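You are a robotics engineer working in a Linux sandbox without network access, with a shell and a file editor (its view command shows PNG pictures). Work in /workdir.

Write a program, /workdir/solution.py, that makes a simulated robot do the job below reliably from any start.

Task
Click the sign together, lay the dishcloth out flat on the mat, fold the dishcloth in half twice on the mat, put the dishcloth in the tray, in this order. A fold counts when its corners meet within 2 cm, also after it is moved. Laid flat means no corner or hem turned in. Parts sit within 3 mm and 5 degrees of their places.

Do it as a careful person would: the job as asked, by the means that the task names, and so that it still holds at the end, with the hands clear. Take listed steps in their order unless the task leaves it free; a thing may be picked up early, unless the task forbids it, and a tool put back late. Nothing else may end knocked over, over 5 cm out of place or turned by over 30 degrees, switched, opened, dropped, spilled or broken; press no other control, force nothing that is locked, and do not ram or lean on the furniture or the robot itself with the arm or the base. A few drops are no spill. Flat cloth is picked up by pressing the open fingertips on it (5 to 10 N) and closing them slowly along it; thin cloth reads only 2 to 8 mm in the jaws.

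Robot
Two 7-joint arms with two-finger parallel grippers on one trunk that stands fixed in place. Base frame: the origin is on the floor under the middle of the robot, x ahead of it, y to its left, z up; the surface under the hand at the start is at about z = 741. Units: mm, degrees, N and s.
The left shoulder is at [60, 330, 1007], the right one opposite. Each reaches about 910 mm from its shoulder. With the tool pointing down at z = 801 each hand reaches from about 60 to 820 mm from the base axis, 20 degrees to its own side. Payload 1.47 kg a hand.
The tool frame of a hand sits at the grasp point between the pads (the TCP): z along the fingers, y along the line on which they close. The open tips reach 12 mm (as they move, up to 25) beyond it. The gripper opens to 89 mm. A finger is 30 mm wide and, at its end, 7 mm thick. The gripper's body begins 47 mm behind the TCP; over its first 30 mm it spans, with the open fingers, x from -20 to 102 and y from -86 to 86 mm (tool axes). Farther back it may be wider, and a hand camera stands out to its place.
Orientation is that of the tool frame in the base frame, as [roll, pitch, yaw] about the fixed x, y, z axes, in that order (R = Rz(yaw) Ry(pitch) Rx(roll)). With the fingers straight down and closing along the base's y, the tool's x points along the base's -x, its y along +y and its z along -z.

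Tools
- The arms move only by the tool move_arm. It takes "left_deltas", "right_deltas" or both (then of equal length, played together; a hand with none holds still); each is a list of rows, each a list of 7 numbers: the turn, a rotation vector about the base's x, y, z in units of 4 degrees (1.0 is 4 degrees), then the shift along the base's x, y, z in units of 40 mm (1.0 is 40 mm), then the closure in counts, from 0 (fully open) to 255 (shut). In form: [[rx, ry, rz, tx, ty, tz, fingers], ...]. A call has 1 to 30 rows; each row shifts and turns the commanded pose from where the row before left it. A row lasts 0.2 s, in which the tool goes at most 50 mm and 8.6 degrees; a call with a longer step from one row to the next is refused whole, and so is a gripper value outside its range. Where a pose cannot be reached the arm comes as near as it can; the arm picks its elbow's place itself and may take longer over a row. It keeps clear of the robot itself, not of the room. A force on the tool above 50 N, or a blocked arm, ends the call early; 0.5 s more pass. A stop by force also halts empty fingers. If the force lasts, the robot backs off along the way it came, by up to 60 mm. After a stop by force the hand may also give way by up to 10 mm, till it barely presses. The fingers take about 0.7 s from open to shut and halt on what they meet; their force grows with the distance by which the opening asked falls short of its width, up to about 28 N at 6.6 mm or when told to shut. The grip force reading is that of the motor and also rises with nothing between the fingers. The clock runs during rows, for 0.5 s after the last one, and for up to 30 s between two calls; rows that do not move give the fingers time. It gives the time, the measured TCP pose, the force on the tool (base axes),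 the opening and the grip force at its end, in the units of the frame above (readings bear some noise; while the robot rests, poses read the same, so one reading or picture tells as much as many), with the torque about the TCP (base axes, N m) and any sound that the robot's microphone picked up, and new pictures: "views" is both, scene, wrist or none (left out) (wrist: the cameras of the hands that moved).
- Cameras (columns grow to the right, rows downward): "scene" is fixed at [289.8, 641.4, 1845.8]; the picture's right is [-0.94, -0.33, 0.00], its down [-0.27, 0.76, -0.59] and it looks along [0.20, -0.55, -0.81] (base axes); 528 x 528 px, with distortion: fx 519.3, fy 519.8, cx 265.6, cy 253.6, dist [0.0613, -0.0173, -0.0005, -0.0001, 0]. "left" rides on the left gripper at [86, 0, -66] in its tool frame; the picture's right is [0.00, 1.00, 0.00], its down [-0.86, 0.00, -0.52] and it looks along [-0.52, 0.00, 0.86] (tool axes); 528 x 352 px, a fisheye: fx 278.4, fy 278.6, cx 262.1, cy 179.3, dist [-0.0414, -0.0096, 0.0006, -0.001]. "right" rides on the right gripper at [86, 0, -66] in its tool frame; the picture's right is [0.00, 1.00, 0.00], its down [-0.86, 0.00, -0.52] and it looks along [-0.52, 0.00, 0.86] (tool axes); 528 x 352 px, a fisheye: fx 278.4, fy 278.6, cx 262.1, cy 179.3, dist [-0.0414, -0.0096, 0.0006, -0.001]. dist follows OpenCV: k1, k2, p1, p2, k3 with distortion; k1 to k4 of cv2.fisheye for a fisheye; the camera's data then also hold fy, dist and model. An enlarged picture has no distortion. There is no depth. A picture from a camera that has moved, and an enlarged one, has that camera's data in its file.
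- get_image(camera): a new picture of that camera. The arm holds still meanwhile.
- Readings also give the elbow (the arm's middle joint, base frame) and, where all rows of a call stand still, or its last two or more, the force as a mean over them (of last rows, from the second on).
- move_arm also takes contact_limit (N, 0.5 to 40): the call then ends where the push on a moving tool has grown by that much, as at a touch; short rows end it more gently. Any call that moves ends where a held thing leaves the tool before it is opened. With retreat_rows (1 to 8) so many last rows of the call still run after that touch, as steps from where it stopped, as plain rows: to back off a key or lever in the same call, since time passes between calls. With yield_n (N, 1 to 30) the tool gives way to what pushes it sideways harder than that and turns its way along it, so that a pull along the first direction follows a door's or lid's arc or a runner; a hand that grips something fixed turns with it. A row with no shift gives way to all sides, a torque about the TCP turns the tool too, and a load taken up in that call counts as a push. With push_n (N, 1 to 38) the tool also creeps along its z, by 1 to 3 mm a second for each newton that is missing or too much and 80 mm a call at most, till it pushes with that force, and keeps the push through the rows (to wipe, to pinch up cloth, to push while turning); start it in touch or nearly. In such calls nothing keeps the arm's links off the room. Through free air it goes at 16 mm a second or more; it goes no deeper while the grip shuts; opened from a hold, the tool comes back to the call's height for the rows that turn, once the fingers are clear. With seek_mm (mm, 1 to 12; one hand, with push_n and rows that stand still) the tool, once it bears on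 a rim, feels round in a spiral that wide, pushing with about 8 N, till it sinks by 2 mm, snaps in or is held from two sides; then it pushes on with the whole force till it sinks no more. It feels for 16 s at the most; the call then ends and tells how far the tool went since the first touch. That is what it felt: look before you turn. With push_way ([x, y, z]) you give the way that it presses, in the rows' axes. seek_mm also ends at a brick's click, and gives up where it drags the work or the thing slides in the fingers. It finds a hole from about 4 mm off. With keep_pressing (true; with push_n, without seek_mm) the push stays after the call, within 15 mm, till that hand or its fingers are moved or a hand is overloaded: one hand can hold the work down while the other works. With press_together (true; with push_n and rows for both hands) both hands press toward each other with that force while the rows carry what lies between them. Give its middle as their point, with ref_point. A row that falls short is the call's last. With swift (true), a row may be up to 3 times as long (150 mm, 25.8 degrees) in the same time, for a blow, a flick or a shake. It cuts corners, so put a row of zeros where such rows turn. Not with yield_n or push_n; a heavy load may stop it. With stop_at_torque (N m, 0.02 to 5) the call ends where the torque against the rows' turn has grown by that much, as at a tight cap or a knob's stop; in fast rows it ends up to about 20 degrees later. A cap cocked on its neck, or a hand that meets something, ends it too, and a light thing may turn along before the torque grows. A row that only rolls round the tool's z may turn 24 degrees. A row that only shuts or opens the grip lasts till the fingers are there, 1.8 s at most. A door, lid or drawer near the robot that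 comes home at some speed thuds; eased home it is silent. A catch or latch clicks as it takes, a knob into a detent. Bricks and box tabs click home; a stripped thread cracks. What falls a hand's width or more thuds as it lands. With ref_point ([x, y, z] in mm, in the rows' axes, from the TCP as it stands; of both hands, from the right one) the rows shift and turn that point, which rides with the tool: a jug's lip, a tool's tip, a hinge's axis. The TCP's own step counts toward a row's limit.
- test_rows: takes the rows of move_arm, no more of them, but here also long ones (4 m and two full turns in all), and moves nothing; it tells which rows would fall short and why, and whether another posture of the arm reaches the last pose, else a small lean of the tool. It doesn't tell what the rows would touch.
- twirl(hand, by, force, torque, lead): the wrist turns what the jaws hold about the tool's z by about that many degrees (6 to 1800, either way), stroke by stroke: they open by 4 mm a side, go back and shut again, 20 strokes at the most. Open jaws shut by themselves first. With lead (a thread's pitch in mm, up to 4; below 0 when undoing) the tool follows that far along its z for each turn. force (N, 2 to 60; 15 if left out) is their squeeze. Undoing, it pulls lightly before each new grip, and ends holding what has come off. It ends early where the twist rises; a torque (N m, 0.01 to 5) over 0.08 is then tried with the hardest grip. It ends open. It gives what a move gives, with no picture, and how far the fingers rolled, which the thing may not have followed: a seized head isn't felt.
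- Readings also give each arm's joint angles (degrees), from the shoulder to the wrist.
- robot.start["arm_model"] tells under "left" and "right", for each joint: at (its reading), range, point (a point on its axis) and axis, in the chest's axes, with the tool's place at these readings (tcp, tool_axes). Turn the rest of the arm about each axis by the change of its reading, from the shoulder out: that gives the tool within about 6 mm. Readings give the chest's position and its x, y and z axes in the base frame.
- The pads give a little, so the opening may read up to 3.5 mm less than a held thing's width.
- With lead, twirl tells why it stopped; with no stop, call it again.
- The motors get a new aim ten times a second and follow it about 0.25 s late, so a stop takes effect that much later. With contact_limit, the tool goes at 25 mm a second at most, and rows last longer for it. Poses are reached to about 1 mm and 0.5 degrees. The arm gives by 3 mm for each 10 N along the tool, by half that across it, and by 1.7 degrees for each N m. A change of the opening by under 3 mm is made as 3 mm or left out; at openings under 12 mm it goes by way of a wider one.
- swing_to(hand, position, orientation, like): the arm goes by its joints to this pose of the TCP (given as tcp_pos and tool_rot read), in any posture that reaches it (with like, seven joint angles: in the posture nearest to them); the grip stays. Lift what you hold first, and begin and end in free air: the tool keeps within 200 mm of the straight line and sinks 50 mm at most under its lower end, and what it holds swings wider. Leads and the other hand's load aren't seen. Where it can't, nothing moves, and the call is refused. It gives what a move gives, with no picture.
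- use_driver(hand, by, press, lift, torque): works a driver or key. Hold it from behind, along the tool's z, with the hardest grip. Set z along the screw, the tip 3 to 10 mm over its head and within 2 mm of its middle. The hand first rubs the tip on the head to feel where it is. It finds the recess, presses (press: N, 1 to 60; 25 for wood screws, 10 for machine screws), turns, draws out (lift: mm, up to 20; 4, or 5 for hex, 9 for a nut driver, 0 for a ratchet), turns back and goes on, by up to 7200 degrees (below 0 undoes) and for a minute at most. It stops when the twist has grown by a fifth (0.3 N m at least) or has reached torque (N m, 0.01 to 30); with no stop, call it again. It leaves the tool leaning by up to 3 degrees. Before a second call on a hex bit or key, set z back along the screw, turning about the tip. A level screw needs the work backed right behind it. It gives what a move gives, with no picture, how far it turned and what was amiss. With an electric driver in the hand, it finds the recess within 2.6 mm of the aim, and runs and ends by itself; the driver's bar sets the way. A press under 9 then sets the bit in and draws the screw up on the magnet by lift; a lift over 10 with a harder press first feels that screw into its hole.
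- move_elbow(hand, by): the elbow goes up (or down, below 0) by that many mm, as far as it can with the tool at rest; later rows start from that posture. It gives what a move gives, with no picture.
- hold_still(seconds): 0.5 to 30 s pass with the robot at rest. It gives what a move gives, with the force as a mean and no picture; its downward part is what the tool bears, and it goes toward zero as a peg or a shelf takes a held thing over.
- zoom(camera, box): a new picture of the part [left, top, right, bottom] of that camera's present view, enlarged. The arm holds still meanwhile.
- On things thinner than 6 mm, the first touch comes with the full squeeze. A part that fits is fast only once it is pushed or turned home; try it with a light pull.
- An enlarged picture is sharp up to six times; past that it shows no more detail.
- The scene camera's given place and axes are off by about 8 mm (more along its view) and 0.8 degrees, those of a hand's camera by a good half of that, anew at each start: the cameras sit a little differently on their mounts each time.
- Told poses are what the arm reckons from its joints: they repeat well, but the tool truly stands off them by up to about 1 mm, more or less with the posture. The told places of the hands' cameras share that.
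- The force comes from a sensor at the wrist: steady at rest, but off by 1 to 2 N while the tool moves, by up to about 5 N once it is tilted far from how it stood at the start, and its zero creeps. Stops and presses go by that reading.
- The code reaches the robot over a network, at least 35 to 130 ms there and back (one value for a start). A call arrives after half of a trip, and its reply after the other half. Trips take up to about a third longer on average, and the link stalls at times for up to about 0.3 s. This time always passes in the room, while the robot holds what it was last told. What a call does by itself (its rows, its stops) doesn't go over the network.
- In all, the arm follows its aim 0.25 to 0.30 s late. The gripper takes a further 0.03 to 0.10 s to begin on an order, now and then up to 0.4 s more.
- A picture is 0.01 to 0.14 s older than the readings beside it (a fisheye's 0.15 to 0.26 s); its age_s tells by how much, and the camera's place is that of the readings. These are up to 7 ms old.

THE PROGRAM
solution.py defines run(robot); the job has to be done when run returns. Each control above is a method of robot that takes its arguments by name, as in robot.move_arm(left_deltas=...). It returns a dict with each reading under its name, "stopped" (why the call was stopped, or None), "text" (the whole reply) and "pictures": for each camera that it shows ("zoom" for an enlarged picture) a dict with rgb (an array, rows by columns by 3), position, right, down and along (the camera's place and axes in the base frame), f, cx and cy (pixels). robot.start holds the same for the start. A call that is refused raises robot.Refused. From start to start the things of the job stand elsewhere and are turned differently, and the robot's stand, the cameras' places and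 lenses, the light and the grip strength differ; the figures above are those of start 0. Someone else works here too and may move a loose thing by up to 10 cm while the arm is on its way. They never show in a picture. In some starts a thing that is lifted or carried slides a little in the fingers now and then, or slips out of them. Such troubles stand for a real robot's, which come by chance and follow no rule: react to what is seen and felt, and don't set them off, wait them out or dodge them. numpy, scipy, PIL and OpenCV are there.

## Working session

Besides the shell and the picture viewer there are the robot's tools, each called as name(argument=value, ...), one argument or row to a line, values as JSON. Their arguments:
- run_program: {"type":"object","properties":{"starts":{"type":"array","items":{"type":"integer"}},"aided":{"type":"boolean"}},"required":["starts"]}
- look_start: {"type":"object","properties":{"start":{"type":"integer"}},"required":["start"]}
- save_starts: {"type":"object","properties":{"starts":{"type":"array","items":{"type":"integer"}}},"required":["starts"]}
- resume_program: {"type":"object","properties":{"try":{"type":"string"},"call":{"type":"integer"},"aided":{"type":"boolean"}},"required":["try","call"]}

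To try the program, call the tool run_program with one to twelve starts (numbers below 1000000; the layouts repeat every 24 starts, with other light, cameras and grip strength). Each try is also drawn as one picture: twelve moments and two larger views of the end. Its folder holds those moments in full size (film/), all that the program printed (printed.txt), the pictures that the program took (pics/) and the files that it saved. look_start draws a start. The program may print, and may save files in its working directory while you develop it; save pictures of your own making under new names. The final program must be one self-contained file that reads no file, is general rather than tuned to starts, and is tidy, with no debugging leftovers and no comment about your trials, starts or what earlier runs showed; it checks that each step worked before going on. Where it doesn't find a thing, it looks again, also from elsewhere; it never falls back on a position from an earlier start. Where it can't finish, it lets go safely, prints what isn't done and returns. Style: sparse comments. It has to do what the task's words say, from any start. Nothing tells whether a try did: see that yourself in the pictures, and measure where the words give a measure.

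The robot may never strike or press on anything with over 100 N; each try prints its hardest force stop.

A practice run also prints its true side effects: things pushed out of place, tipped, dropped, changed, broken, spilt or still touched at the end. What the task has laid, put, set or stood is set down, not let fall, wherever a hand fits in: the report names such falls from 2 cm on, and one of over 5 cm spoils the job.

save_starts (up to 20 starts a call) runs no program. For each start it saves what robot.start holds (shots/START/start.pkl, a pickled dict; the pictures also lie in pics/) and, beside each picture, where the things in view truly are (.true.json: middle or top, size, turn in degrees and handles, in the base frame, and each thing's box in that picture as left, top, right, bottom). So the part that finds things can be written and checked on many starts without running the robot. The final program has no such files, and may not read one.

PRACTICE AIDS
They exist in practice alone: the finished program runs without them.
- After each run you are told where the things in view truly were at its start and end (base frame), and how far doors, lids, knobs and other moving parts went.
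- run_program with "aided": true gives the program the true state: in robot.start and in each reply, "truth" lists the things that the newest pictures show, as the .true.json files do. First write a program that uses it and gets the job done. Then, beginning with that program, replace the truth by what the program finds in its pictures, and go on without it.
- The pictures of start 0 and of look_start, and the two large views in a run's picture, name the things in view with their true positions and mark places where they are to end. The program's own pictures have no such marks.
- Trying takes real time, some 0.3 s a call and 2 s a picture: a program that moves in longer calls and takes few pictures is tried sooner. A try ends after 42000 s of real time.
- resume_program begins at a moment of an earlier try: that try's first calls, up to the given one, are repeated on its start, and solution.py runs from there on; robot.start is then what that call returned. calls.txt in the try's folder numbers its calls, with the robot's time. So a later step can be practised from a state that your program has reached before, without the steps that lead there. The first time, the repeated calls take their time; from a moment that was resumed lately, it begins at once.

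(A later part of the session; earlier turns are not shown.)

```bash
cd /workdir; cat src/a_core.py
```

```text
"""Click the price sign together, then lay out, fold twice and put away the dishcloth."""
import collections
import contextlib
import functools
import itertools
import re

import cv2
import numpy as np
from scipy.optimize import least_squares
from scipy.spatial.transform import Rotation

X, Y, Z = np.eye(3)
TABLE = 740.0
MAT = 741.0


class Failed(Exception):
    """A step did not work."""


class Hopeless(Exception):
    """Trying again will not help."""


# ---------------------------------------------------------------- geometry

def unit(v):
    v = np.asarray(v, float)
    return v / np.linalg.norm(v, axis=-1, keepdims=True)


def norm(v):
    return np.linalg.norm(v, axis=-1)


def sin(deg):
    return np.sin(np.radians(deg))


def cos(deg):
    return np.cos(np.radians(deg))


def wrap(deg, period=360):
    return (deg + period / 2) % period - period / 2


def heading(deg):
    return np.array([cos(deg), sin(deg), 0.0])


def bearing(v):
    return np.degrees(np.arctan2(v[1], v[0]))


def at(p, z):
    return np.array([p[0], p[1], z], float)


def turn(axis, deg):
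    return Rotation.from_rotvec(unit(axis) * np.radians(deg)).as_matrix()


def turn_between(R0, R1):
    return Rotation.from_matrix(R1 @ R0.T).as_rotvec(degrees=True)


def tool(azimuth, tilt=0.0, roll=0.0):
    """Fingers down, camera side toward the azimuth; a positive tilt points them to that side."""
    return turn(Z, azimuth) @ turn(Y, -tilt) @ turn(X, roll) @ np.diag([1.0, -1.0, -1.0])


def tip(width):
    """How far the fingertips reach beyond the TCP at this opening."""
    return 12 + 13 * np.sqrt(max(0.0, 1 - (width / 89) ** 2))


def ramp(n):
    return np.arange(1, n + 1) / n


def polyline(points, step):
    points = np.array(points, float)
    s = np.r_[0, np.cumsum(norm(np.diff(points, axis=0)))]
    marks = ramp(int(np.ceil(s[-1] / step))) * s[-1]
    return np.stack([np.interp(marks, s, column) for column in points.T], 1)


class Box:
    def __init__(self, centre, R, size):
        self.centre, self.R, self.half = np.array(centre, float), R, np.array(size, float) / 2

    def lattice(self):
        return block(*np.outer(self.half, np.linspace(-1, 1, 7))) @ self.R.T + self.centre

    def distance(self, points):
        d = np.abs((points - self.centre) @ self.R) - self.half
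        return norm(np.maximum(d, 0)) + np.minimum(d.max(-1), 0)

    def hides(self, origin, points, margin):
        start, ways = (origin - self.centre) @ self.R, (points - origin) @ self.R + 1e-9
        a, b = (-self.half - margin - start) / ways, (self.half + margin - start) / ways
        enter, leave = np.minimum(a, b).max(-1), np.maximum(a, b).min(-1)
        return (enter < leave) & (enter < 1) & (enter > 0)


def boxed(pieces, p, R):
    return [Box(p + R @ (piece.min(0) + piece.max(0)) / 2, R, np.ptp(piece, axis=0)) for piece in pieces]


def balls_in(low, high, radius):
    """Spheres (x, y, z, r) that line the inside of a box."""
    low, high = np.array(low) + radius, np.array(high) - radius
    axes = [np.linspace(a, b, 1 + int(np.ceil(abs(b - a) / (1.6 * radius) - 1e-6))) for a, b in zip(low, high)]
    return np.array([(*p, radius) for p in itertools.product(*axes)])


@functools.lru_cache(None)
def hand_shape(width):
    w, t = width / 2, tip(width)
    linkage = [(x, w + y, t - z, 10) for x in (-4, 4) for y, z in ((10, 46), (22, 55), (34, 64), (42 - w / 5, 68 + w / 4))]
    finger = np.vstack([balls_in((-15, w, t - 14), (15, w + 7, t), 3.5),
                        balls_in((-15, w, t - 44), (15, w + 14, t - 13), 7), linkage])
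    body = np.vstack([balls_in((-24, -51, -75), (24, 51, -46), 12),
                      balls_in((-36, -52, -175), (36, 52, -70), 26),
                      balls_in((-54, -18, -122), (-30, 18, -80), 12),
                      balls_in((76, -20, -102), (110, 20, -60), 14),
                      [(45, 0, -115, 12), (65, 0, -103, 12), (0, 0, -200, 44), (0, 0, -245, 48)]])
    return np.vstack([finger, finger * [1, -1, 1, 1], body])


# ---------------------------------------------------------------- kinematics

class Chain:
    """Batched kinematics of one arm, from the model that the robot tells."""

    def __init__(self, start, side):
        model = start["arm_model"][side]
        origin, axes = np.array(start["chest position"]), np.array(start["chest axes"])
        self.zero, self.limits = np.array(model["at"]), np.array(model["range"])
        self.points = np.array(model["point"]) @ axes + origin
        self.axes = unit(np.array(model["axis"]) @ axes)
        self.tcp = np.array(model["tcp"]) @ axes + origin
        self.frame = Rotation.from_matrix((np.array(model["tool_axes"]) @ axes).T).as_matrix()
        self.skew = np.array([np.cross(np.eye(3), a) for a in self.axes])
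        self.shoulder, self.balked = self.points[0], np.empty((0, 7))

    def forward(self, q):
        d = np.radians(q - self.zero)[..., None, None]
        turns = np.eye(3) + np.sin(d) * self.skew + (1 - np.cos(d)) * (self.skew @ self.skew)
        R, t = np.tile(np.eye(3), (len(q), 1, 1)), np.zeros((len(q), 3))
        points, axes = np.empty((2, len(q), 7, 3))
        for i in range(7):
            points[:, i], axes[:, i] = R @ self.points[i] + t, R @ self.axes[i]
            R = R @ turns[:, i]
            t = points[:, i] - R @ self.points[i]
        return R @ self.tcp + t, R @ self.frame, points, axes

    def linearise(self, q, p, R):
        p0, R0, points, axes = self.forward(q)
        error = np.c_[p - p0, 200 * Rotation.from_matrix(R @ R0.swapaxes(1, 2)).as_rotvec()]
        return error, np.concatenate([np.cross(axes, p0[:, None] - points), 200 * axes], 2)

    def solve(self, p, R, q, relax=30):
        """Joint angles and a strain figure (above 10: out of reach) for each pose, starting from q."""
        weight = np.array([0, 0, 60, 0, 20, 0, 3.0])
        for i in range(relax + 12):
            error, Jt = self.linearise(q, p, R)
            error *= np.minimum(1, 120 / (norm(error) + 1e-9))[:, None]
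            pull = weight * (i < relax)
            step = np.linalg.solve(Jt @ Jt.swapaxes(1, 2) + np.diag(pull + 40),
                                   Jt @ error[..., None] - (pull * np.radians(q))[..., None])[..., 0]
            q = np.clip(q + np.clip(np.degrees(step), -20, 20), self.limits[:, 0] + 3, self.limits[:, 1] - 3)
        error, Jt = self.linearise(q, p, R)
        margin = np.minimum(q - self.limits[:, 0], self.limits[:, 1] - q)
        agility = np.linalg.svd(Jt, compute_uv=False)[:, -1]
        strain = ((q[:, 2] / 50) ** 2 + (q[:, 4] / 70) ** 2 + (q[:, 6] / 170) ** 2
                  + (np.maximum(0, 25 - margin) ** 2).sum(1) / 80
                  + (np.maximum(0, 50 - q[:, 3]) / 9) ** 2 + (np.maximum(0, 50 - agility) / 18) ** 2
                  + 5 * (np.abs(q[:, None] - self.balked).max(2) < 10).sum(1))
        return q, strain + np.where(norm(error) > 1, 100 + norm(error), 0)

    def postures(self, p, R):
        """The most relaxed posture, elbow up, for each pose."""
        p, R = np.reshape(p, (-1, 3)), np.reshape(R, (-1, 3, 3))
        out = p - 240 * R[:, :, 2] - self.shoulder
        base = np.degrees(np.arctan2(out[:, 1], out[:, 0])) * self.axes[0, 2].round()
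        seeds = np.array([(0, 10, 0, 105, q5, q6, q7) for q5, q6 in ((0, 60), (0, -40), (50, 40), (-50, 40))
                          for q7 in (-110, 0, 110)], float)
        q = np.tile(seeds, (len(p), 1))
        q[:, 0] = np.repeat(base, len(seeds))
        q, strain = self.solve(np.repeat(p, len(seeds), 0), np.repeat(R, len(seeds), 0), q)
        best = strain.reshape(len(p), -1).argmin(1) + np.arange(len(p)) * len(seeds)
        return q[best], strain[best]

    def links(self, q):
        """Spheres along the base, the upper arm and the cranked forearm."""
        points, axes = self.forward(q)[2:]
        shoulder, elbow, wrist = points[:, 1], points[:, 3], points[:, 4]
        crank = wrist - axes[:, 4] * ((wrist - elbow) * axes[:, 4]).sum(1, keepdims=True) * 0.7
        balls = [np.c_[a + (b - a) * t, np.full(len(q), radius)] for a, b, radius, count
                 in ((shoulder - Z * 200, shoulder, 76.0, 2), (shoulder, elbow, 66.0, 4), (elbow, crank, 58.0, 2), (crank, wrist, 52.0, 4))
                 for t in ramp(count)]
        return np.stack(balls, 1)


# ---------------------------------------------------------------- motion

class Rig:
    """The robot with its latest readings and what is known to stand around it."""

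    def __init__(self, robot):
        self.robot, self.reading, self.settled, self.rows_played = robot, robot.start, False, 0
        self.fixtures, self.parts = {"unseen": [Box((950, 0, TABLE + 130), np.eye(3), (460, 1400, 260))]}, []
        self.trunk = Box((-35, 0, 1100), np.eye(3), (140, 340, 720))
        self.mat, self.tray, self.low, self.high, self.doubted, self.dragged = None, None, None, None, [], []
        self.strayed, self.uncovered, self.clicks, self.fumbles = False, False, 0, 0
        self.left, self.right = self.hands = Hand(self, "left"), Hand(self, "right")

    def call(self, control, **arguments):
        try:
            reply = getattr(self.robot, control)(**arguments)
        except self.robot.Refused as why:
            raise Failed(f"{control} was refused: {why}") from None
        if "left_tcp_pos" in reply:
            self.reading, self.settled = reply, control == "hold_still"
        self.clicks += "snap" in reply["text"]
        return reply

    disturbed = property(lambda self: self.strayed or self.uncovered or any(part.fumbled > 1 for part in self.parts))

    def all(self, kind):
        return [part for part in self.parts if type(part) is kind]

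    def settle(self):
        """Pictures lag behind the readings, so they only count once the arms have come to rest."""
        if not self.settled:
            self.call("hold_still", seconds=0.8)

    def play(self, tracks, **options):
        """Runs (position, orientation, opening) rows for each hand; None keeps a value. Returns why it stopped."""
        for first in range(0, len(next(iter(tracks.values()))), 30):
            before = {hand: (hand.aim_p, hand.aim_R) for hand in tracks}
            rows = {hand.side + "_deltas": [hand.row(*pose) for pose in track[first:first + 30]]
                    for hand, track in tracks.items()}
            try:
                stopped = self.call("move_arm", views="none", **rows, **options)["stopped"]
            except Failed:
                for hand, aim in before.items():
                    hand.aim_p, hand.aim_R = aim
                raise
            self.rows_played = first + next((int(n) for n in re.findall(r"in row (\d+)", stopped or "")), 30)
            for hand in tracks:
                if stopped or "push_n" in options:
                    hand.aim_p = hand.p
                if stopped and norm(turn_between(hand.R, hand.aim_R)) > 1.5:
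                    hand.aim_R = hand.R
            if stopped:
                return stopped
        return None

    def clearance(self, balls, ignore=(), floor=True):
        """Least gap between each set of spheres and the room."""
        gap = balls[..., 2] - TABLE if floor else np.full(balls.shape[:-1], 999.0)
        loose = [part.boxes() for part in self.parts if part not in ignore and not part.holder]
        for box in itertools.chain([self.trunk], *self.fixtures.values(), *loose):
            gap = np.minimum(gap, box.distance(balls[..., :3]))
        return (gap - balls[..., 3]).min(-1)


class Hand:
    def __init__(self, rig, side):
        self.rig, self.side = rig, side
        self.sign = 1 if side == "left" else -1
        self.chain = Chain(rig.robot.start, side)
        self.aim_p, self.aim_R = self.p, self.R
        self.opening = 0.0 if self.read("finger_force") > 10 else float(self.width)
        self.held, self.squeezed = None, 0.0
        self.eye = Eye(self)

    def read(self, name):
        return np.array(self.rig.reading[f"{self.side}_{name}"], float)

    p = property(lambda self: self.read("tcp_pos"))
    R = property(lambda self: Rotation.from_euler("xyz", self.read("tool_rot"), degrees=True).as_matrix())
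    q = property(lambda self: self.read("joint angles"))
    width = property(lambda self: self.read("gripper_width"))
    force = property(lambda self: self.read("ft_force"))
    torque = property(lambda self: self.read("wrist_torque"))
    other = property(lambda self: self.rig.right if self.sign > 0 else self.rig.left)

    def outward(self, p):
        return bearing(p - self.chain.shoulder)

    def row(self, p, R, opening):
        p = self.aim_p if p is None else np.array(p, float)
        R = self.aim_R if R is None else R
        self.opening = self.opening if opening is None else float(opening)
        row = [*turn_between(self.aim_R, R) / 4, *(p - self.aim_p) / 40, np.clip(255 * (1 - self.opening / 89), 0, 255)]
        self.aim_p, self.aim_R = p, R
        return [float(v) for v in row]

    def play(self, track, **options):
        return self.rig.play({self: track}, **options)

    def line(self, p=None, R=None, opening=None, step=25.0, rows=None):
        p = self.aim_p if p is None else np.array(p, float)
        spin = np.zeros(3) if R is None else turn_between(self.aim_R, R)
        rows = rows or int(max(1, np.ceil(norm(p - self.aim_p) / step), np.ceil(norm(spin) / 6)))
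        return [(self.aim_p + (p - self.aim_p) * t,
                 Rotation.from_rotvec(spin * t, degrees=True).as_matrix() @ self.aim_R, opening) for t in ramp(rows)]

    def move(self, p=None, R=None, opening=None, step=25.0, rest=0):
        """A straight move through free air, which has to arrive; it sinks slowly, since a stop takes effect late."""
        p, R = self.aim_p if p is None else p, self.aim_R if R is None else R
        step = min(step, 8 / max(0.01, -unit(p - self.aim_p + 1e-9)[2]))
        for _ in range(2):
            stopped = self.play(self.line(p, R, opening, step) + [(None, None, None)] * rest)
            if stopped:
                break
            if norm(self.p - p) < 3 and norm(turn_between(self.R, R)) < 2:
                return
            self.aim_p, self.aim_R = self.p, self.R
        raise Failed(f"the {self.side} hand did not arrive: {stopped or 'out of reach'}")

    def grip(self, opening):
        if opening != self.opening:
            self.play([(None, None, opening)] + [(None, None, None)] * (2 if opening == 0 else 0))

    def shape(self, p, R, opening):
        balls = np.vstack([hand_shape(round(float(opening))), *([self.held.balls()] if self.held else [])])
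        centres = np.einsum("nij,kj->nki", np.reshape(R, (-1, 3, 3)), balls[:, :3]) + np.reshape(p, (-1, 1, 3))
        return np.concatenate([centres, np.broadcast_to(balls[:, 3:], (*centres.shape[:2], 1))], 2)

    def body(self, q, opening):
        p, R = self.chain.forward(q)[:2]
        return np.concatenate([self.shape(p, R, opening), self.chain.links(q)], 1)

    def room(self, q, opening, ignore=(), alone=False):
        """Least gap to the room and, unless that is going to make way, to the other arm in each posture."""
        mine = self.body(q, opening)
        if alone:
            return self.rig.clearance(mine, ignore)
        theirs = self.other.body(self.other.q[None], self.other.width)[0]
        large, theirs = mine[:, mine[0, :, 3] > 10], theirs[theirs[:, 3] > 10]
        apart = norm(large[:, :, None, :3] - theirs[:, :3]) - large[:, :, None, 3] - theirs[:, 3]
        return np.minimum(self.rig.clearance(mine, ignore), apart.min((1, 2)) - 30)

    def routes(self, goal):
        """Ways to the goal in joint space: straight, with the arm raised, with the base turning apart, and by detours."""
        start, base = self.q, np.arange(7) == 0
        ups = [np.array([0, -lift, 0, fold, 0, 0, 0.0]) for lift, fold in ((12, 0), (20, 15), (32, 20), (45, 35))]
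        detours = (start + goal) / 2 + np.random.default_rng(0).normal(size=(80, 7)) * np.linspace(12, 40, 80)[:, None]
        vias = [[start + up, goal + up] for up in ups] + [[via] for via in (np.where(base, start, goal), np.where(base, goal, start), *detours)]
        return [[start, goal]] + [[start, *np.clip(via, *(self.chain.limits + [6, -6]).T), goal] for via in vias]

    def route(self, goal):
        """The first way that keeps well clear, or else the clearest."""
        ends, best = self.room(np.array([self.q, goal]), self.width).min(), (-np.inf, None)
        for i, via in enumerate(self.routes(goal)):
            gap = self.room(polyline(via, 4), self.width).min()
            if gap > best[0]:
                best = gap, via
            if best[0] > min(30 if i < 4 else 15, ends - 2):
                break
        if best[0] < min(6, ends - 2):
            dbg2('route', self.q.round(), goal.round(), self.other.q.round(), best[0], ends)  #dbg
            raise Failed(f"no clear way for the {self.side} arm")
        return best[1]

    def swing(self, q):
        """Goes to a posture along the joints' straight line, in parts that the robot takes as given."""
        start = self.q
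        p = self.chain.forward(start + (q - start) * np.linspace(0, 1, 13)[:, None])[0]
        bulge = norm(p - np.linspace(p[0], p[-1], 13)).max()
        if bulge > 120 or p[:, 2].min() < min(p[0, 2], p[-1, 2]) - 30:
            self.swing((start + q) / 2)
            return self.swing(q)
        p, R = (v[0] for v in self.chain.forward(q[None])[:2])
        try:
            stopped = self.rig.call("swing_to", hand=self.side, position=p.tolist(), like=q.tolist(),
                                    orientation=Rotation.from_matrix(R).as_euler("xyz", degrees=True).tolist())["stopped"]
        except Failed:
            if np.abs(q - start).max() < 25:
                raise
            self.swing((start + q) / 2)
            return self.swing(q)
        self.aim_p, self.aim_R = (self.p, self.R) if stopped else (p, R)
        if stopped:
            raise Failed(f"the {self.side} arm was stopped: {stopped}")

    def go(self, p, R, q=None):
        if q is None:
            (q,), (strain,) = self.chain.postures(p, R)
            if strain > 100:
                raise Failed(f"the {self.side} arm cannot reach {np.round(p)}")
        if np.abs(q - self.q).max() < 12 and self.room(polyline([self.q, q + 1e-3], 3), self.width).min() > 10:
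            return self.move(p, R)
        try:
            for posture in self.route(q)[1:]:
                self.swing(posture)
        except Failed:
            self.chain.balked = np.vstack([self.chain.balked, q])
            raise

    def home_in(self, p, R):
        """Corrects for the play in the joints."""
        self.move(p, R, step=10, rest=2)
        if norm(self.p - p) > 0.4:
            self.move(self.aim_p + p - self.p, rest=2)

    def park(self):
        p = np.array([330, self.sign * 600, 1010.0])
        if norm(self.p - p) > 20:
            self.go(p, tool(self.outward(p)))
```

```bash
cd /workdir; cat src/h_cloth.py src/i_fold.py
```

```text
# ---------------------------------------------------------------- seeing the cloth

OPEN, HALF, QUARTER = (400, 282), (400, 141), (200, 141)
CORNERS = np.array([(-1, -1), (1, -1), (1, 1), (-1, 1)])


class Cloth:
    """The cloth's outline as a rectangle of the given size; x runs along it, to the left or away from the robot."""

    def __init__(self, chart, size):
        fabric, ground = chart.layer("cloth", MAT + 1), sum(chart.layer(shade, MAT + 1) for shade in ("mat", "table", "tray"))
        ground = np.minimum(ground, 1)
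        mask = largest(grown(grown(grown(fabric > 0.5, 3), -8), 5))
        self.size, self.area = np.array(size, float), mask.sum() * CELL ** 2
        self.match, self.p, self.yaw = chart.slab(np.float32(mask) - ground, size, range(-44, 136, 4))
        fall = np.dstack(np.gradient(cv2.GaussianBlur(np.float32(mask), (0, 0), 1.5)))
        rim = mask & ~grown(mask, -CELL) & grown(ground > 0.5, 8)
        self.rim = (chart.grid[rim] - unit(fall[rim] + 1e-9) * CELL / 2 - self.p[:2]) @ self.R[:2, :2]
        self.corners = np.array([self.point(self.corner(signs)) for signs in CORNERS])

    R = property(lambda self: turn(Z, self.yaw))
    widths = property(lambda self: norm(self.corners[[0, 1]] - self.corners[[3, 2]]))

    @property
    def warp(self):
        """How far the worst corner lies from that of a true rectangle."""
        ideal, seen = (CORNERS * self.size / 2) @ (1, 1j), (self.corners - self.corners.mean(0)) @ (1, 1j, 0)
        return np.abs(seen - ideal * np.exp(1j * np.angle(np.vdot(ideal, seen)))).max()

    def is_neat(self, match=0.88):
        return self.match > match and 0.9 < self.area / self.size.prod() < 1.15

    def point(self, local):
        return at(self.p + self.R[:, :2] @ local, MAT)

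    def edge(self, axis, sign, place, reach=40):
        """Where the outline crosses this axis on this side, at a place along the other axis."""
        across, along = self.rim[:, axis], self.rim[:, 1 - axis]
        near = ((np.abs(across - sign * self.size[axis] / 2) < 25) & (np.abs(along - place) < reach)
                & (np.abs(along) < self.size[1 - axis] / 2 - 14))
        if near.sum() < 8:
            return sign * self.size[axis] / 2
        return least_squares(lambda v: v[0] + v[1] * (along[near] - place) - across[near],
                             (np.median(across[near]), 0), loss="soft_l1").x[0]

    def end(self, sign):
        """The middle of one end of the folded cloth, reckoned from the crease."""
        across = self.edge(1, 1, sign * (self.size[0] / 2 - 35)) - 70
        return self.point((self.edge(0, sign, across, 25), across))

    def corner(self, signs):
        return np.array([self.edge(axis, signs[axis], signs[1 - axis] * self.size[1 - axis] / 2, 90) for axis in (0, 1)])


def look_down(hand, place):
    """A list with a wide picture of this place from above; it is empty if the hand cannot get there."""
    spots = hand.eye.vantages(place, (0, hand.outward(place)), (31, 40, 50), (400,), 12)
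    hand.grip(89)
    for spot in sorted(spots, key=lambda spot: spot[3] + 10 * spot[1][2, 2] + 4 * abs(spot[1][1, 0]))[:2]:
        with contextlib.suppress(Failed):
            hand.go(*spot[:3])
            return [hand.eye.wide()]
    return []


def bare_chart(rig, views, rightmost=-np.inf):
    if not views:
        raise Failed("no camera can be brought over the cloth")
    chart = Chart(views, np.maximum(rig.low - 12, (-np.inf, rightmost)), rig.high)
    mask_known(rig, chart)
    return chart


def see_cloth(rig, centre, size):
    """Measures the cloth in a picture by each hand."""
    views = []
    for hand in rig.hands:
        hand.other.park()
        views += look_down(hand, centre + Y * hand.sign * size[0] / 5)
    return Cloth(bare_chart(rig, views), size)


# ---------------------------------------------------------------- laying the cloth out

Stance = collections.namedtuple("Stance", "cost hand track posture bodies")


def lead(R):
    """The way back from a touch: straight up, or along the tool if that leans far."""
    return np.where(R[..., 2:, 2] < -0.9, Z, -R[..., 2])


def stances(hand, tracks, opening, drawbacks=0, marks=7, ignore=(), least=4):
    """Those tracks of poses that the arm can follow, the easiest first."""
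    marks = np.linspace(0, len(tracks[0]) - 1, marks).astype(int)
    p, R = (np.array([[track[i][k] for track in tracks] for i in marks]) for k in (0, 1))
    first, worst = hand.chain.postures(p[0] + lead(R[0]) * 60, R[0])
    q, bodies = first, []
    for pose in zip(p, R):
        q, strain = hand.chain.solve(*pose, q, relax=6)
        worst = np.maximum(worst, strain)
        bodies.append(hand.body(q, opening))
    bodies = np.stack(bodies, 1)
    gap = hand.rig.clearance(np.concatenate([hand.body(first, opening)[:, None], bodies], 1), ignore, floor=False).min(1)
    cost = worst + np.maximum(0, 25 - gap) / 3 + drawbacks
    return [Stance(cost[i], hand, tracks[i], first[i], bodies[i]) for i in cost.argsort() if worst[i] < 15 and gap[i] > least]


def easiest(choices):
    if not choices:
        raise Failed("the hand cannot reach the cloth")
    return min(choices, key=lambda stance: stance.cost)


def best_pair(lefts, rights, apart=45):
    """The easiest two stances in which the arms keep apart."""
    for pair in sorted(itertools.product(lefts, rights), key=lambda pair: pair[0].cost + pair[1].cost)[:1500]:
        a, b = (stance.bodies[:, stance.bodies[0, :, 3] > 10] for stance in pair)
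        if (norm(a[:, :, None, :3] - b[:, None, :, :3]) - a[:, :, None, 3] - b[:, None, :, 3]).min() > apart:
            return pair
    raise Failed("the hands cannot reach the cloth")


def together(hands, tracks, **options):
    """Plays the tracks to their ends; cloth that merely brushes past open fingers is no reason to stop."""
    rig = hands[0].rig
    while tracks[0]:
        stopped = rig.play(dict(zip(hands, tracks)), **options)
        if stopped and ("left the tool" not in stopped or all(track[0][2] is None and hand.opening == 0
                                                              for hand, track in zip(hands, tracks))):
            raise Failed(stopped)
        tracks = [track[max(1, rig.rows_played - 2 * bool(stopped)):] for track in tracks]


def approach(chosen, opening):
    """Brings the hands to just above the beginnings of their tracks."""
    hands = [stance.hand for stance in chosen]
    order = sorted(chosen, key=lambda stance: stance.hand.sign * stance.track[0][0][1])
    order[0].hand.other.park()
    for stance in order:
        p, R = stance.track[0]
        stance.hand.grip(opening)
        stance.hand.go(p + lead(R) * 60, R, stance.posture)
    together(hands, [[(stance.track[0][0] + lead(stance.track[0][1]) * back, None, None) for back in (40, 22, 10, 5, 5)] for stance in chosen])
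    return hands


def rise(hands, way=Z):
    together(hands, [[(hand.aim_p + way * back, None, None) for back in (8, 20, 40, 65, 90)] for hand in hands])


def pressings(hand, way, places):
    """Stances for pressing on one of these places of the cloth (along, across, drawback) as it goes its way."""
    tracks, drawbacks = [], []
    for (along, across, drawback), spin, tilt in itertools.product(places, range(0, 360, 45), (0, 22)):
        tips = [at(pose, MAT) + turn(Z, pose[2]) @ (along, across, 0) for pose in way]
        tools = [tool(pose[2] + spin, tilt) for pose in way]
        if min(p[0] for p in tips) > hand.rig.low[0] + 36:
            tracks.append([(p - R[:, 2] * tip(45) + Z * 15 * sin(tilt), R) for p, R in zip(tips, tools)])
            drawbacks.append(drawback + tilt / 3)
    return stances(hand, tracks, 45, np.array(drawbacks)) if tracks else []


def slide(chosen, opening=45):
    """Draws what lies under the fingertips along."""
    hands = approach(chosen, opening)
    press = dict(push_n=6, push_way=[0, 0, -1])
    together(hands, [[(None, None, None)] * 5 for _ in hands], **press)
    together(hands, [[(at(p, stance.hand.aim_p[2]), R, None) for p, R in stance.track] for stance in chosen], **press)
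    rise(hands, lead(hands[0].aim_R))


def uncover(rig):
    """Draws the cloth back from the parts, as far as it can hang over the table's edge without sliding off."""
    if rig.uncovered:
        return
    cloth = see_cloth(rig, rig.mat[0] + Y * 350, OPEN)
    report(rig, cloth, 'cover')  #dbg
    far = (cloth.corners[1] + cloth.corners[2]) / 2
    pull = min(85, far[0] - rig.low[0] - 250)
    if pull > 20 and abs(cloth.yaw) < 40:
        way = np.linspace(at(cloth.p, cloth.yaw), at(cloth.p - X * pull, cloth.yaw), 8)
        choices = []
        for hand in rig.hands:
            sides = hand.sign * np.array([105, 75, 45])
            alongs = (rig.low[0] + 42 + pull - cloth.p[0] + sides * sin(cloth.yaw)) / cos(cloth.yaw)
            choices.append(pressings(hand, way, list(zip(alongs, sides, (0, 2, 5)))))
        slide(best_pair(*choices))
    rig.uncovered = True
    for part in rig.parts:
        part.confirmed &= norm(part.p - far) > 220


def way_round(cloth, centre, yaw):
    """Poses (x, y, yaw) that swing the cloth round its far corner, which first draws back from what stands behind."""
    corner = np.array([200, -141, 0])
    start, end = cloth.p + cloth.R @ corner, centre + turn(Z, yaw) @ corner
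    way = []
    for t in np.linspace(0, 1, 2 + int((7 * abs(yaw - cloth.yaw) + norm(end - start)) / 18)):
        shares = (min(1, 2.5 * t), t * t, 0) if start[0] > end[0] else (min(1, 2.5 * t), t, 0)
        now = cloth.yaw + (yaw - cloth.yaw) * t
        way.append(at(start + (end - start) * shares - turn(Z, now) @ corner, now))
    return way


def swing_round(rig, cloth, centre, yaw):
    way = way_round(cloth, centre, yaw)
    pair = best_pair(pressings(rig.left, way, [(160, -105, 0), (125, -105, 3), (160, -60, 3), (165, -10, 6)]),
                     pressings(rig.right, way, [(along, -105, along / 15 + 11) for along in range(-135, 70, 20)]))
    dbg('slide', [(float(s.cost.round(1)), fmt((s.track[0][0] - cloth.p) @ cloth.R)) for s in pair])  #dbg
    slide(pair)


def draw_corners(rig, cloth, pairs, shifts, yaw):
    """Shifts two corners at once, each under one hand; the first pair that the hands can reach is taken."""
    R = turn(Z, yaw)[:, :2]
    begins = cloth.corners - CORNERS * 36 @ R.T
    ways = [np.linspace(at(begin, yaw), at(begin + R @ shift, yaw), 8) for begin, shift in zip(begins, shifts)]
    for pair in pairs:
        with contextlib.suppress(Failed):
            chosen = best_pair(*(pressings(hand, ways[i], [(0, 0, 0)]) for hand, i in zip(rig.hands, pair)))
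            dbg('draw', pair, fmt(shifts), [float(s.cost.round(1)) for s in chosen])  #dbg
            break
    else:
        raise Failed("the hands cannot reach the cloth's corners")
    slide(chosen)


def square_up(rig, cloth, centre, yaw):
    """Draws the two corners of one long edge to their places, which pulls the rest straight."""
    misses = CORNERS * OPEN / 2 - ((cloth.corners - centre) @ turn(Z, yaw))[:, :2]
    pairs = sorted(((1, 0), (2, 3)), key=lambda pair: -sum(norm(misses[i]) + misses[i, 1] * CORNERS[i, 1] for i in pair))
    draw_corners(rig, cloth, pairs, misses + CORNERS * (2, 0), yaw)


def widen(rig, cloth):
    """Pulls the narrower end taut, which draws a pleat out."""
    pairs = ((0, 3), (3, 0)) if cloth.widths[0] < cloth.widths[1] else ((1, 2), (2, 1))
    draw_corners(rig, cloth, pairs, CORNERS * (0, (OPEN[1] - cloth.widths.min()) / 2 + 10), cloth.yaw)


def lay_out(rig, place):
    centre, yaw = rig.mat
    hem = centre + np.linspace((-141, -200, 10), (141, -200, 10), 9)
    goal = centre + Y * np.clip(35 - rig.tray.distance(hem).min(), 0, 14)
    for step, warp in enumerate((6, 6, 6, 6, 7, 7, 8, 10, 12)):
        cloth = see_cloth(rig, place, OPEN)
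        report(rig, cloth, 'open')  #dbg
        on_mat = (np.abs((cloth.corners - centre) @ turn(Z, yaw))[:, :2] < (160, 226)).all()
        if on_mat and cloth.warp < warp:
            return cloth
        if norm(cloth.p - goal) > 45 or abs(cloth.yaw - yaw - 90) > 12:
            swing_round(rig, cloth, goal, yaw + 90)
        elif step % 2 == 0 and cloth.widths.min() < 270:
            widen(rig, cloth)
        else:
            square_up(rig, cloth, goal, yaw + 90)
        place = centre
    raise Hopeless("the cloth could not be laid out on the mat")


# ---------------------------------------------------------------- folding

DOWN = [0, 0, -1]
END_BITE = 44


def ease(n):
    return (1 - cos(180 * ramp(n))) / 2


def strip_place(rig):
    """Place and direction for the first fold: in easy reach, pointing at the tray, and so far from it that a hand gets at its end."""
    first = rig.mat[0] + X * np.clip(CFG['px'] - rig.mat[0][0], -30, 30)
    yaw = np.clip(bearing(first - X * 22 - tray_goal(rig.tray, first)), 90 - CFG['al'], 90 + CFG['al'])
    places = first + np.outer(range(0, 91, 5), Y)
    shapes = rig.right.shape(places - heading(yaw) * 188 + Z * tip(52), np.tile(tool(yaw - 90), (len(places), 1, 1)), 52)
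    return places[np.minimum(rig.clearance(shapes, floor=False), 12).argmax()], yaw


def tray_goal(tray, p):
    """The point on the tray's long axis, near its middle, that is best reached from p."""
    return tray.centre + tray.R[:, 0] * np.clip((p - tray.centre) @ tray.R[:, 0], -CFG['gx'], CFG['gx'])


def fold_track(p, R, middle, goal, way, twist, hang=151):
    """Lifts the cloth till it hangs and lays it down, dragging the hem at first so that it trails."""
    lay = polyline([(-hang - 30, hang), (-hang - 15, hang - 20), (60 - hang, hang - 50), (-3, 11), (-2, 10)], 16)
    top = goal - way * (hang + 30)
    centres = ([(middle + Z * hang * t, 0) for t in (0, *ramp(12))]
               + [(middle + (top - middle) * t + Z * hang, t) for t in (*ease(14), 1, 1, 1)]
               + [(goal + way * d + Z * z, 1) for d, z in (*lay, (0, 7))])
    return [(centre + turn(Z, twist * t) @ (p - middle), turn(Z, twist * t) @ R) for centre, t in centres]


def bear_on(hands, push):
    """Presses the open fingertips down and rolls each tool till both its fingers bear alike."""
    idle = [(hand.force, hand.torque) for hand in hands]
    tools = [hand.aim_R for hand in hands]
    for rows in (8, 5, 5, 5, 5):
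        together(hands, [[(None, R, None)] * rows for R in tools], push_n=push, push_way=DOWN)
        axes, levers = [np.cross(R[:, 1], Z) for R in tools], []
        for hand, (force, torque), axis in zip(hands, idle, axes):
            load = hand.force - force
            levers.append((1000 * (hand.torque - torque) @ axis - tip(hand.opening) * load @ hand.R[:, 1]) / max(load[2], 3))
        dbg2('level', np.round(levers))  #dbg
        if np.abs(levers).max() < 4:
            break
        tools = [turn(axis, np.clip(lever, -35, 35) * push / 260) @ R for axis, lever, R in zip(axes, levers, tools)]


def pinch(hands, opening):
    together(hands, [[(None, None, None)] * 3] * len(hands))
    bear_on(hands, 8)
    closing = [(None, None, opening * (1 - t)) for t in ramp(10)] + [(None, None, 0)] * 2
    together(hands, [closing] * len(hands), push_n=8, push_way=DOWN)
    dbg2('pinch', [float(hand.width) for hand in hands])  #dbg
    if min(hand.width for hand in hands) < 1.2:
        together(hands, [[(hand.aim_p + Z * 6, None, w) for w in (20, 40, 50, 50)] for hand in hands])
        rise(hands)
        raise Failed("the cloth was not pinched")


def fold_lengthwise(rig, cloth, place, yaw):
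    """Pinches both ends of the middle line, lifts the cloth till it hangs double and lays it down toward the robot."""
    ends = (cloth.corners[1] + cloth.corners[2]) / 2, (cloth.corners[0] + cloth.corners[3]) / 2
    middle, along = (ends[0] + ends[1]) / 2, unit(ends[0] - ends[1])
    way, choices = heading(yaw + 90), []
    for hand, end in zip(rig.hands, ends):
        p = end - along * hand.sign * 22 + Z * tip(50)
        tracks = [fold_track(p, tool(bearing(along) + spin), middle, place + way * 70, way, yaw - bearing(along)) for spin in (0, 180)]
        choices.append(stances(hand, tracks, 50, marks=12))
    pair = best_pair(*choices)
    hands = approach(pair, 50)
    pinch(hands, 50)
    together(hands, [[(p, R, None) for p, R in stance.track[1:]] for stance in pair])
    dbg2('held', [float(h.width) for h in hands])  #dbg
    together(hands, [[(hand.aim_p + way * w / 2, None, w) for w in (10, 20, 30, 40, 50, 50)] for hand in hands])
    rise(hands)


def scoop(stance, outward, bite, thickness, widths):
    """Takes all layers at an edge: one finger holds them down while the other, bearing on the mat, sweeps them up.

    The grip counts if the fingers then stand between the two widths.
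    """
    hand, opening, R, axis = stance.hand, bite + 8, stance.track[0][1], np.cross(outward, Z)
    roll, push = np.degrees(thickness / (opening + 7)), 11
    approach([stance], opening)
    hand.play(hand.line(R=turn(axis, -roll) @ R) + [(None, None, None)] * 3)
    force, torque = hand.force, hand.torque
    for _ in range(5):
        together([hand], [[(None, turn(axis, -roll) @ R, None)] * 6], push_n=push)
        load = hand.force - force
        miss = 0.08 * (opening + 7) - (1000 * (hand.torque - torque) @ axis - tip(opening) * load @ outward) / max(load[2], 3)
        dbg2('miss %.1f roll %.2f' % (miss, roll), hand.p, load)  #dbg
        if abs(miss) < 4:
            break
        roll += np.clip(miss, -20, 20) * push / 220
    start = hand.aim_p
    sweep = [(start - outward * opening / 2 * t, turn(axis, -roll - 2.2 * t) @ R, opening * (1 - t)) for t in ramp(10)]
    together([hand], [sweep + [(None, None, 0)] * 6], push_n=push)
    low = hand.aim_p
    w = float(hand.width)  #dbg
    together([hand], [hand.line(low + Z * 30 - outward * 3, R, step=8) + [(None, None, None)] * 2])
    dbg('scoop', w, float(hand.width))  #dbg
    if not widths[0] < hand.width < widths[1]:
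        together([hand], [hand.line(low + Z * 10, step=8) + [(low + Z * 10 + outward * w / 2, None, w) for w in range(14, 85, 14)]])
        rise([hand])
        raise Failed("the layers of the cloth were not taken evenly")


def flip_track(p, R, along, goal, pull):
    """Draws the scooped end back and carries it over; there one finger stays put while the end unrolls, then brushes over it."""
    lifted = p + along * (END_BITE / 2 + 7) + Z * 30
    begin = lifted - along * (pull + min(21, 3 * pull))
    end = goal - along * (END_BITE + CFG['d1']) + Z * (16 + tip(0))
    drag = [lifted + (begin - lifted) * t for t in ease(8)]
    arc = [begin + (end - begin) * s + Z * 120 * sin(180 * t) for s, t in zip(ease(28), ramp(28))]
    release = [end + along * w / 2 for w in (12, 20, 30, 40, 50, 60, 70, 70)]
    brush = [end + along * (35 + d) - Z * z for d, z in polyline([(0, 0), (10, 16 - CFG['zb']), (42, 16 - CFG['zb']), (54, 0)], 9)]
    return [(q, R) for q in (p, *drag, *arc, *release, *brush)]


def far_end(hand, place):
    """The strip's left end, which the camera of the lifting hand sees near the given place."""
    stub = Cloth(bare_chart(hand.rig, [hand.eye.wide()], place[1] - 110), (110, 141))
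    dbg('far', hand.side, round(float(stub.match), 2), stub.yaw, fmt(stub.end(1) - place))  #dbg
    return stub.end(1) if stub.match > 0.6 and norm(stub.end(1) - place) < 30 else place


def fold_across(rig, strip, widths):
    """Scoops up the right end, draws the strip onto the mat and turns that end over onto the other; returns where the cloth then lies."""
    along, across, end = strip.R[:, 0], strip.R[:, 1], strip.end(1)
    p = strip.end(-1) + along * (END_BITE / 2 - 4) + Z * (tip(END_BITE + 8) + 2)
    pull = np.clip((end - rig.mat[0]) @ along - 205, 0, 70)
    end = end - along * pull
    tracks = [flip_track(p, tool(bearing(along) + spin), along, end, pull) for spin in (90, -90)]
    stance = easiest([stance for hand in rig.hands for stance in stances(hand, tracks, END_BITE + 8, marks=16)])
    hand = stance.hand
    scoop(stance, -along, END_BITE, 2.2, widths)
    together([hand], [[(p, R, None) for p, R in stance.track[1:23]]])
    QUIETLY(laid, rig, 'top %.0f' % pull, np.cross(Z, along), along)  #dbg
    shift = along * ((far_end(hand, end) - end) @ along) + across * (0.14 * pull - CFG['sh'])
    openings = [None] * 14 + [12, 20, 30, 40, 50, 60] + [70] * 20
    rows = [(p + shift * min(1, i / 8), R, w) for i, ((p, R), w) in enumerate(zip(stance.track[23:], openings))]
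    for phase in (rows[:14], rows[14:22], rows[22:]):
        together([hand], [phase])
        QUIETLY(laid, rig, {id(rows[0]): 'down', id(rows[14]): 'open'}.get(id(phase[0]), 'brushed'), np.cross(Z, along), along)  #dbg
    rise([hand])
    return end + shift - along * 100


def pat(rig, quarter, local, push):
    """Presses the shut fingertips on a place of the folded cloth, which flattens its bends there."""
    p = quarter.point(local) + Z * (tip(0) + 22)
    tracks = [[(p - Z * down, tool(quarter.yaw + spin)) for down in (0, 18)] for spin in (90, -90)]
    hands = approach([easiest([stance for hand in rig.hands for stance in stances(hand, tracks, 0, marks=2)])], 0)
    together(hands, [hands[0].line(p - Z * 12, step=3)])
    together(hands, [[(None, None, None)] * 12], push_n=push, push_way=DOWN)
    rise(hands)


def smooth(rig, quarter):
    """Flattens the corners, which the grip has left bent, and the spine, where the next grip goes."""
    pat(rig, quarter, quarter.corner((1, -1)) + (-14, 14), CFG['pn'])
    pat(rig, quarter, (quarter.edge(0, -1, CFG['so'], 25) + 7, CFG['so']), CFG['iron'])


# ---------------------------------------------------------------- putting the cloth away

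def see_tray(rig):
    """Places the tray afresh and returns a chart of it."""
    rig.left.park()
    tray = rig.tray
    views = [view for d in (-70, 70) for view in look_down(rig.right, at(tray.centre, TABLE) + tray.R[:, 0] * d)]
    views = views or look_down(rig.right, at(tray.centre, TABLE) + (-60, 90, 0))
    if not views:
        raise Failed("no camera can be brought over the tray")
    find_tray(rig, Chart(views))
    return Chart(views, rig.tray.centre - (210, 130, 0), rig.tray.centre + (210, 130, 0))


def ways_over(tray, p, outward):
    """Tracks that draw the cloth by its spine over the tray's rim and lay it on the floor behind.

    On the way the fingers point ahead, which leaves the top layer slack, so that the rim does not shift it.
    """
    across = tray.R[:, 1]
    goal = tray_goal(tray, p)
    ahead, length = unit(at(goal - p, 0)), norm(at(goal - p, 0))
    rim = length - 137 / abs(ahead @ across)
    way = polyline([(0, 30), (max(5, rim - 130), 35), (max(10, rim - 50), CFG['H']), (rim + CFG['Hs'], CFG['H']), (length + CFG['dx'], 24)], CFG['v'])
    for spin, lean in itertools.product((90, -90), (36, 28, 20, 12)):
        R, axis, twist = tool(bearing(outward) + spin), np.cross(Z, ahead), wrap(bearing(ahead) - bearing(outward))
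        track = []
        leans = np.r_[CFG['ln'] * np.minimum(1, np.arange(1, len(way) - 1) / 7), CFG['ln'] + (lean - CFG['ln']) * ramp(14)]
        for i, ((s, z), leaning) in enumerate(zip([*way, *way[-1:].repeat(12, 0)], leans)):
            now = turn(axis, leaning) @ turn(Z, twist * min(1, (i + 1) / 10)) @ R
            track.append((at(p, MAT) + ahead * s + Z * z - now[:, 2] * tip(0), now))
        parted = track[-1][0] + turn(axis, lean) @ -ahead * 14
        leaving = [(parted + ahead * 35 * t + Z * 60 * t * t, now) for t in ramp(8)]
        yield [(p, R), *track, *leaving], (45 - lean) / 3


def put_away(rig, quarter, bite):
    """Scoops up the spine, which lies toward the tray, and draws the cloth in."""
    hand, outward = rig.right, -quarter.R[:, 0]
    p = quarter.point((quarter.edge(0, -1, CFG['so'], 25), CFG['so'])) - outward * (bite / 2 - 4) + Z * (tip(bite + 8) + 2)
    tracks, drawbacks = zip(*ways_over(rig.tray, p - outward * (bite / 2 + 7) + Z * 30, outward))
    stance = easiest(stances(hand, [[(p, track[0][1]), *track] for track in tracks], 34, np.array(drawbacks), 24))
    dbg2('way', stance.cost.round(1), stance.track[-1][1][:, 2], 'heading %.0f' % bearing(stance.track[-9][0] - p))  #dbg
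    scoop(stance, outward, bite, 3.4, (2.65, 20))
    rows = [(p, R, None) for p, R in stance.track[2:]]
    laid(rig, 's', np.cross(outward, Z), -outward)  #dbg
    together([hand], [rows[:-8]])
    QUIETLY(laid, rig, 'c', np.cross(outward, Z), -outward)  #dbg
    up = hand.aim_R[:, 1] * np.sign(hand.aim_R[2, 1])
    together([hand], [[(hand.aim_p + up * (w - 6) / 2, None, w) for w in (14, 22, 34, 34)] + rows[-8:]])
    rise([hand])
    hand.move(at(rig.tray.centre, 960), tool(bearing(hand.aim_R[:, 0])))
```

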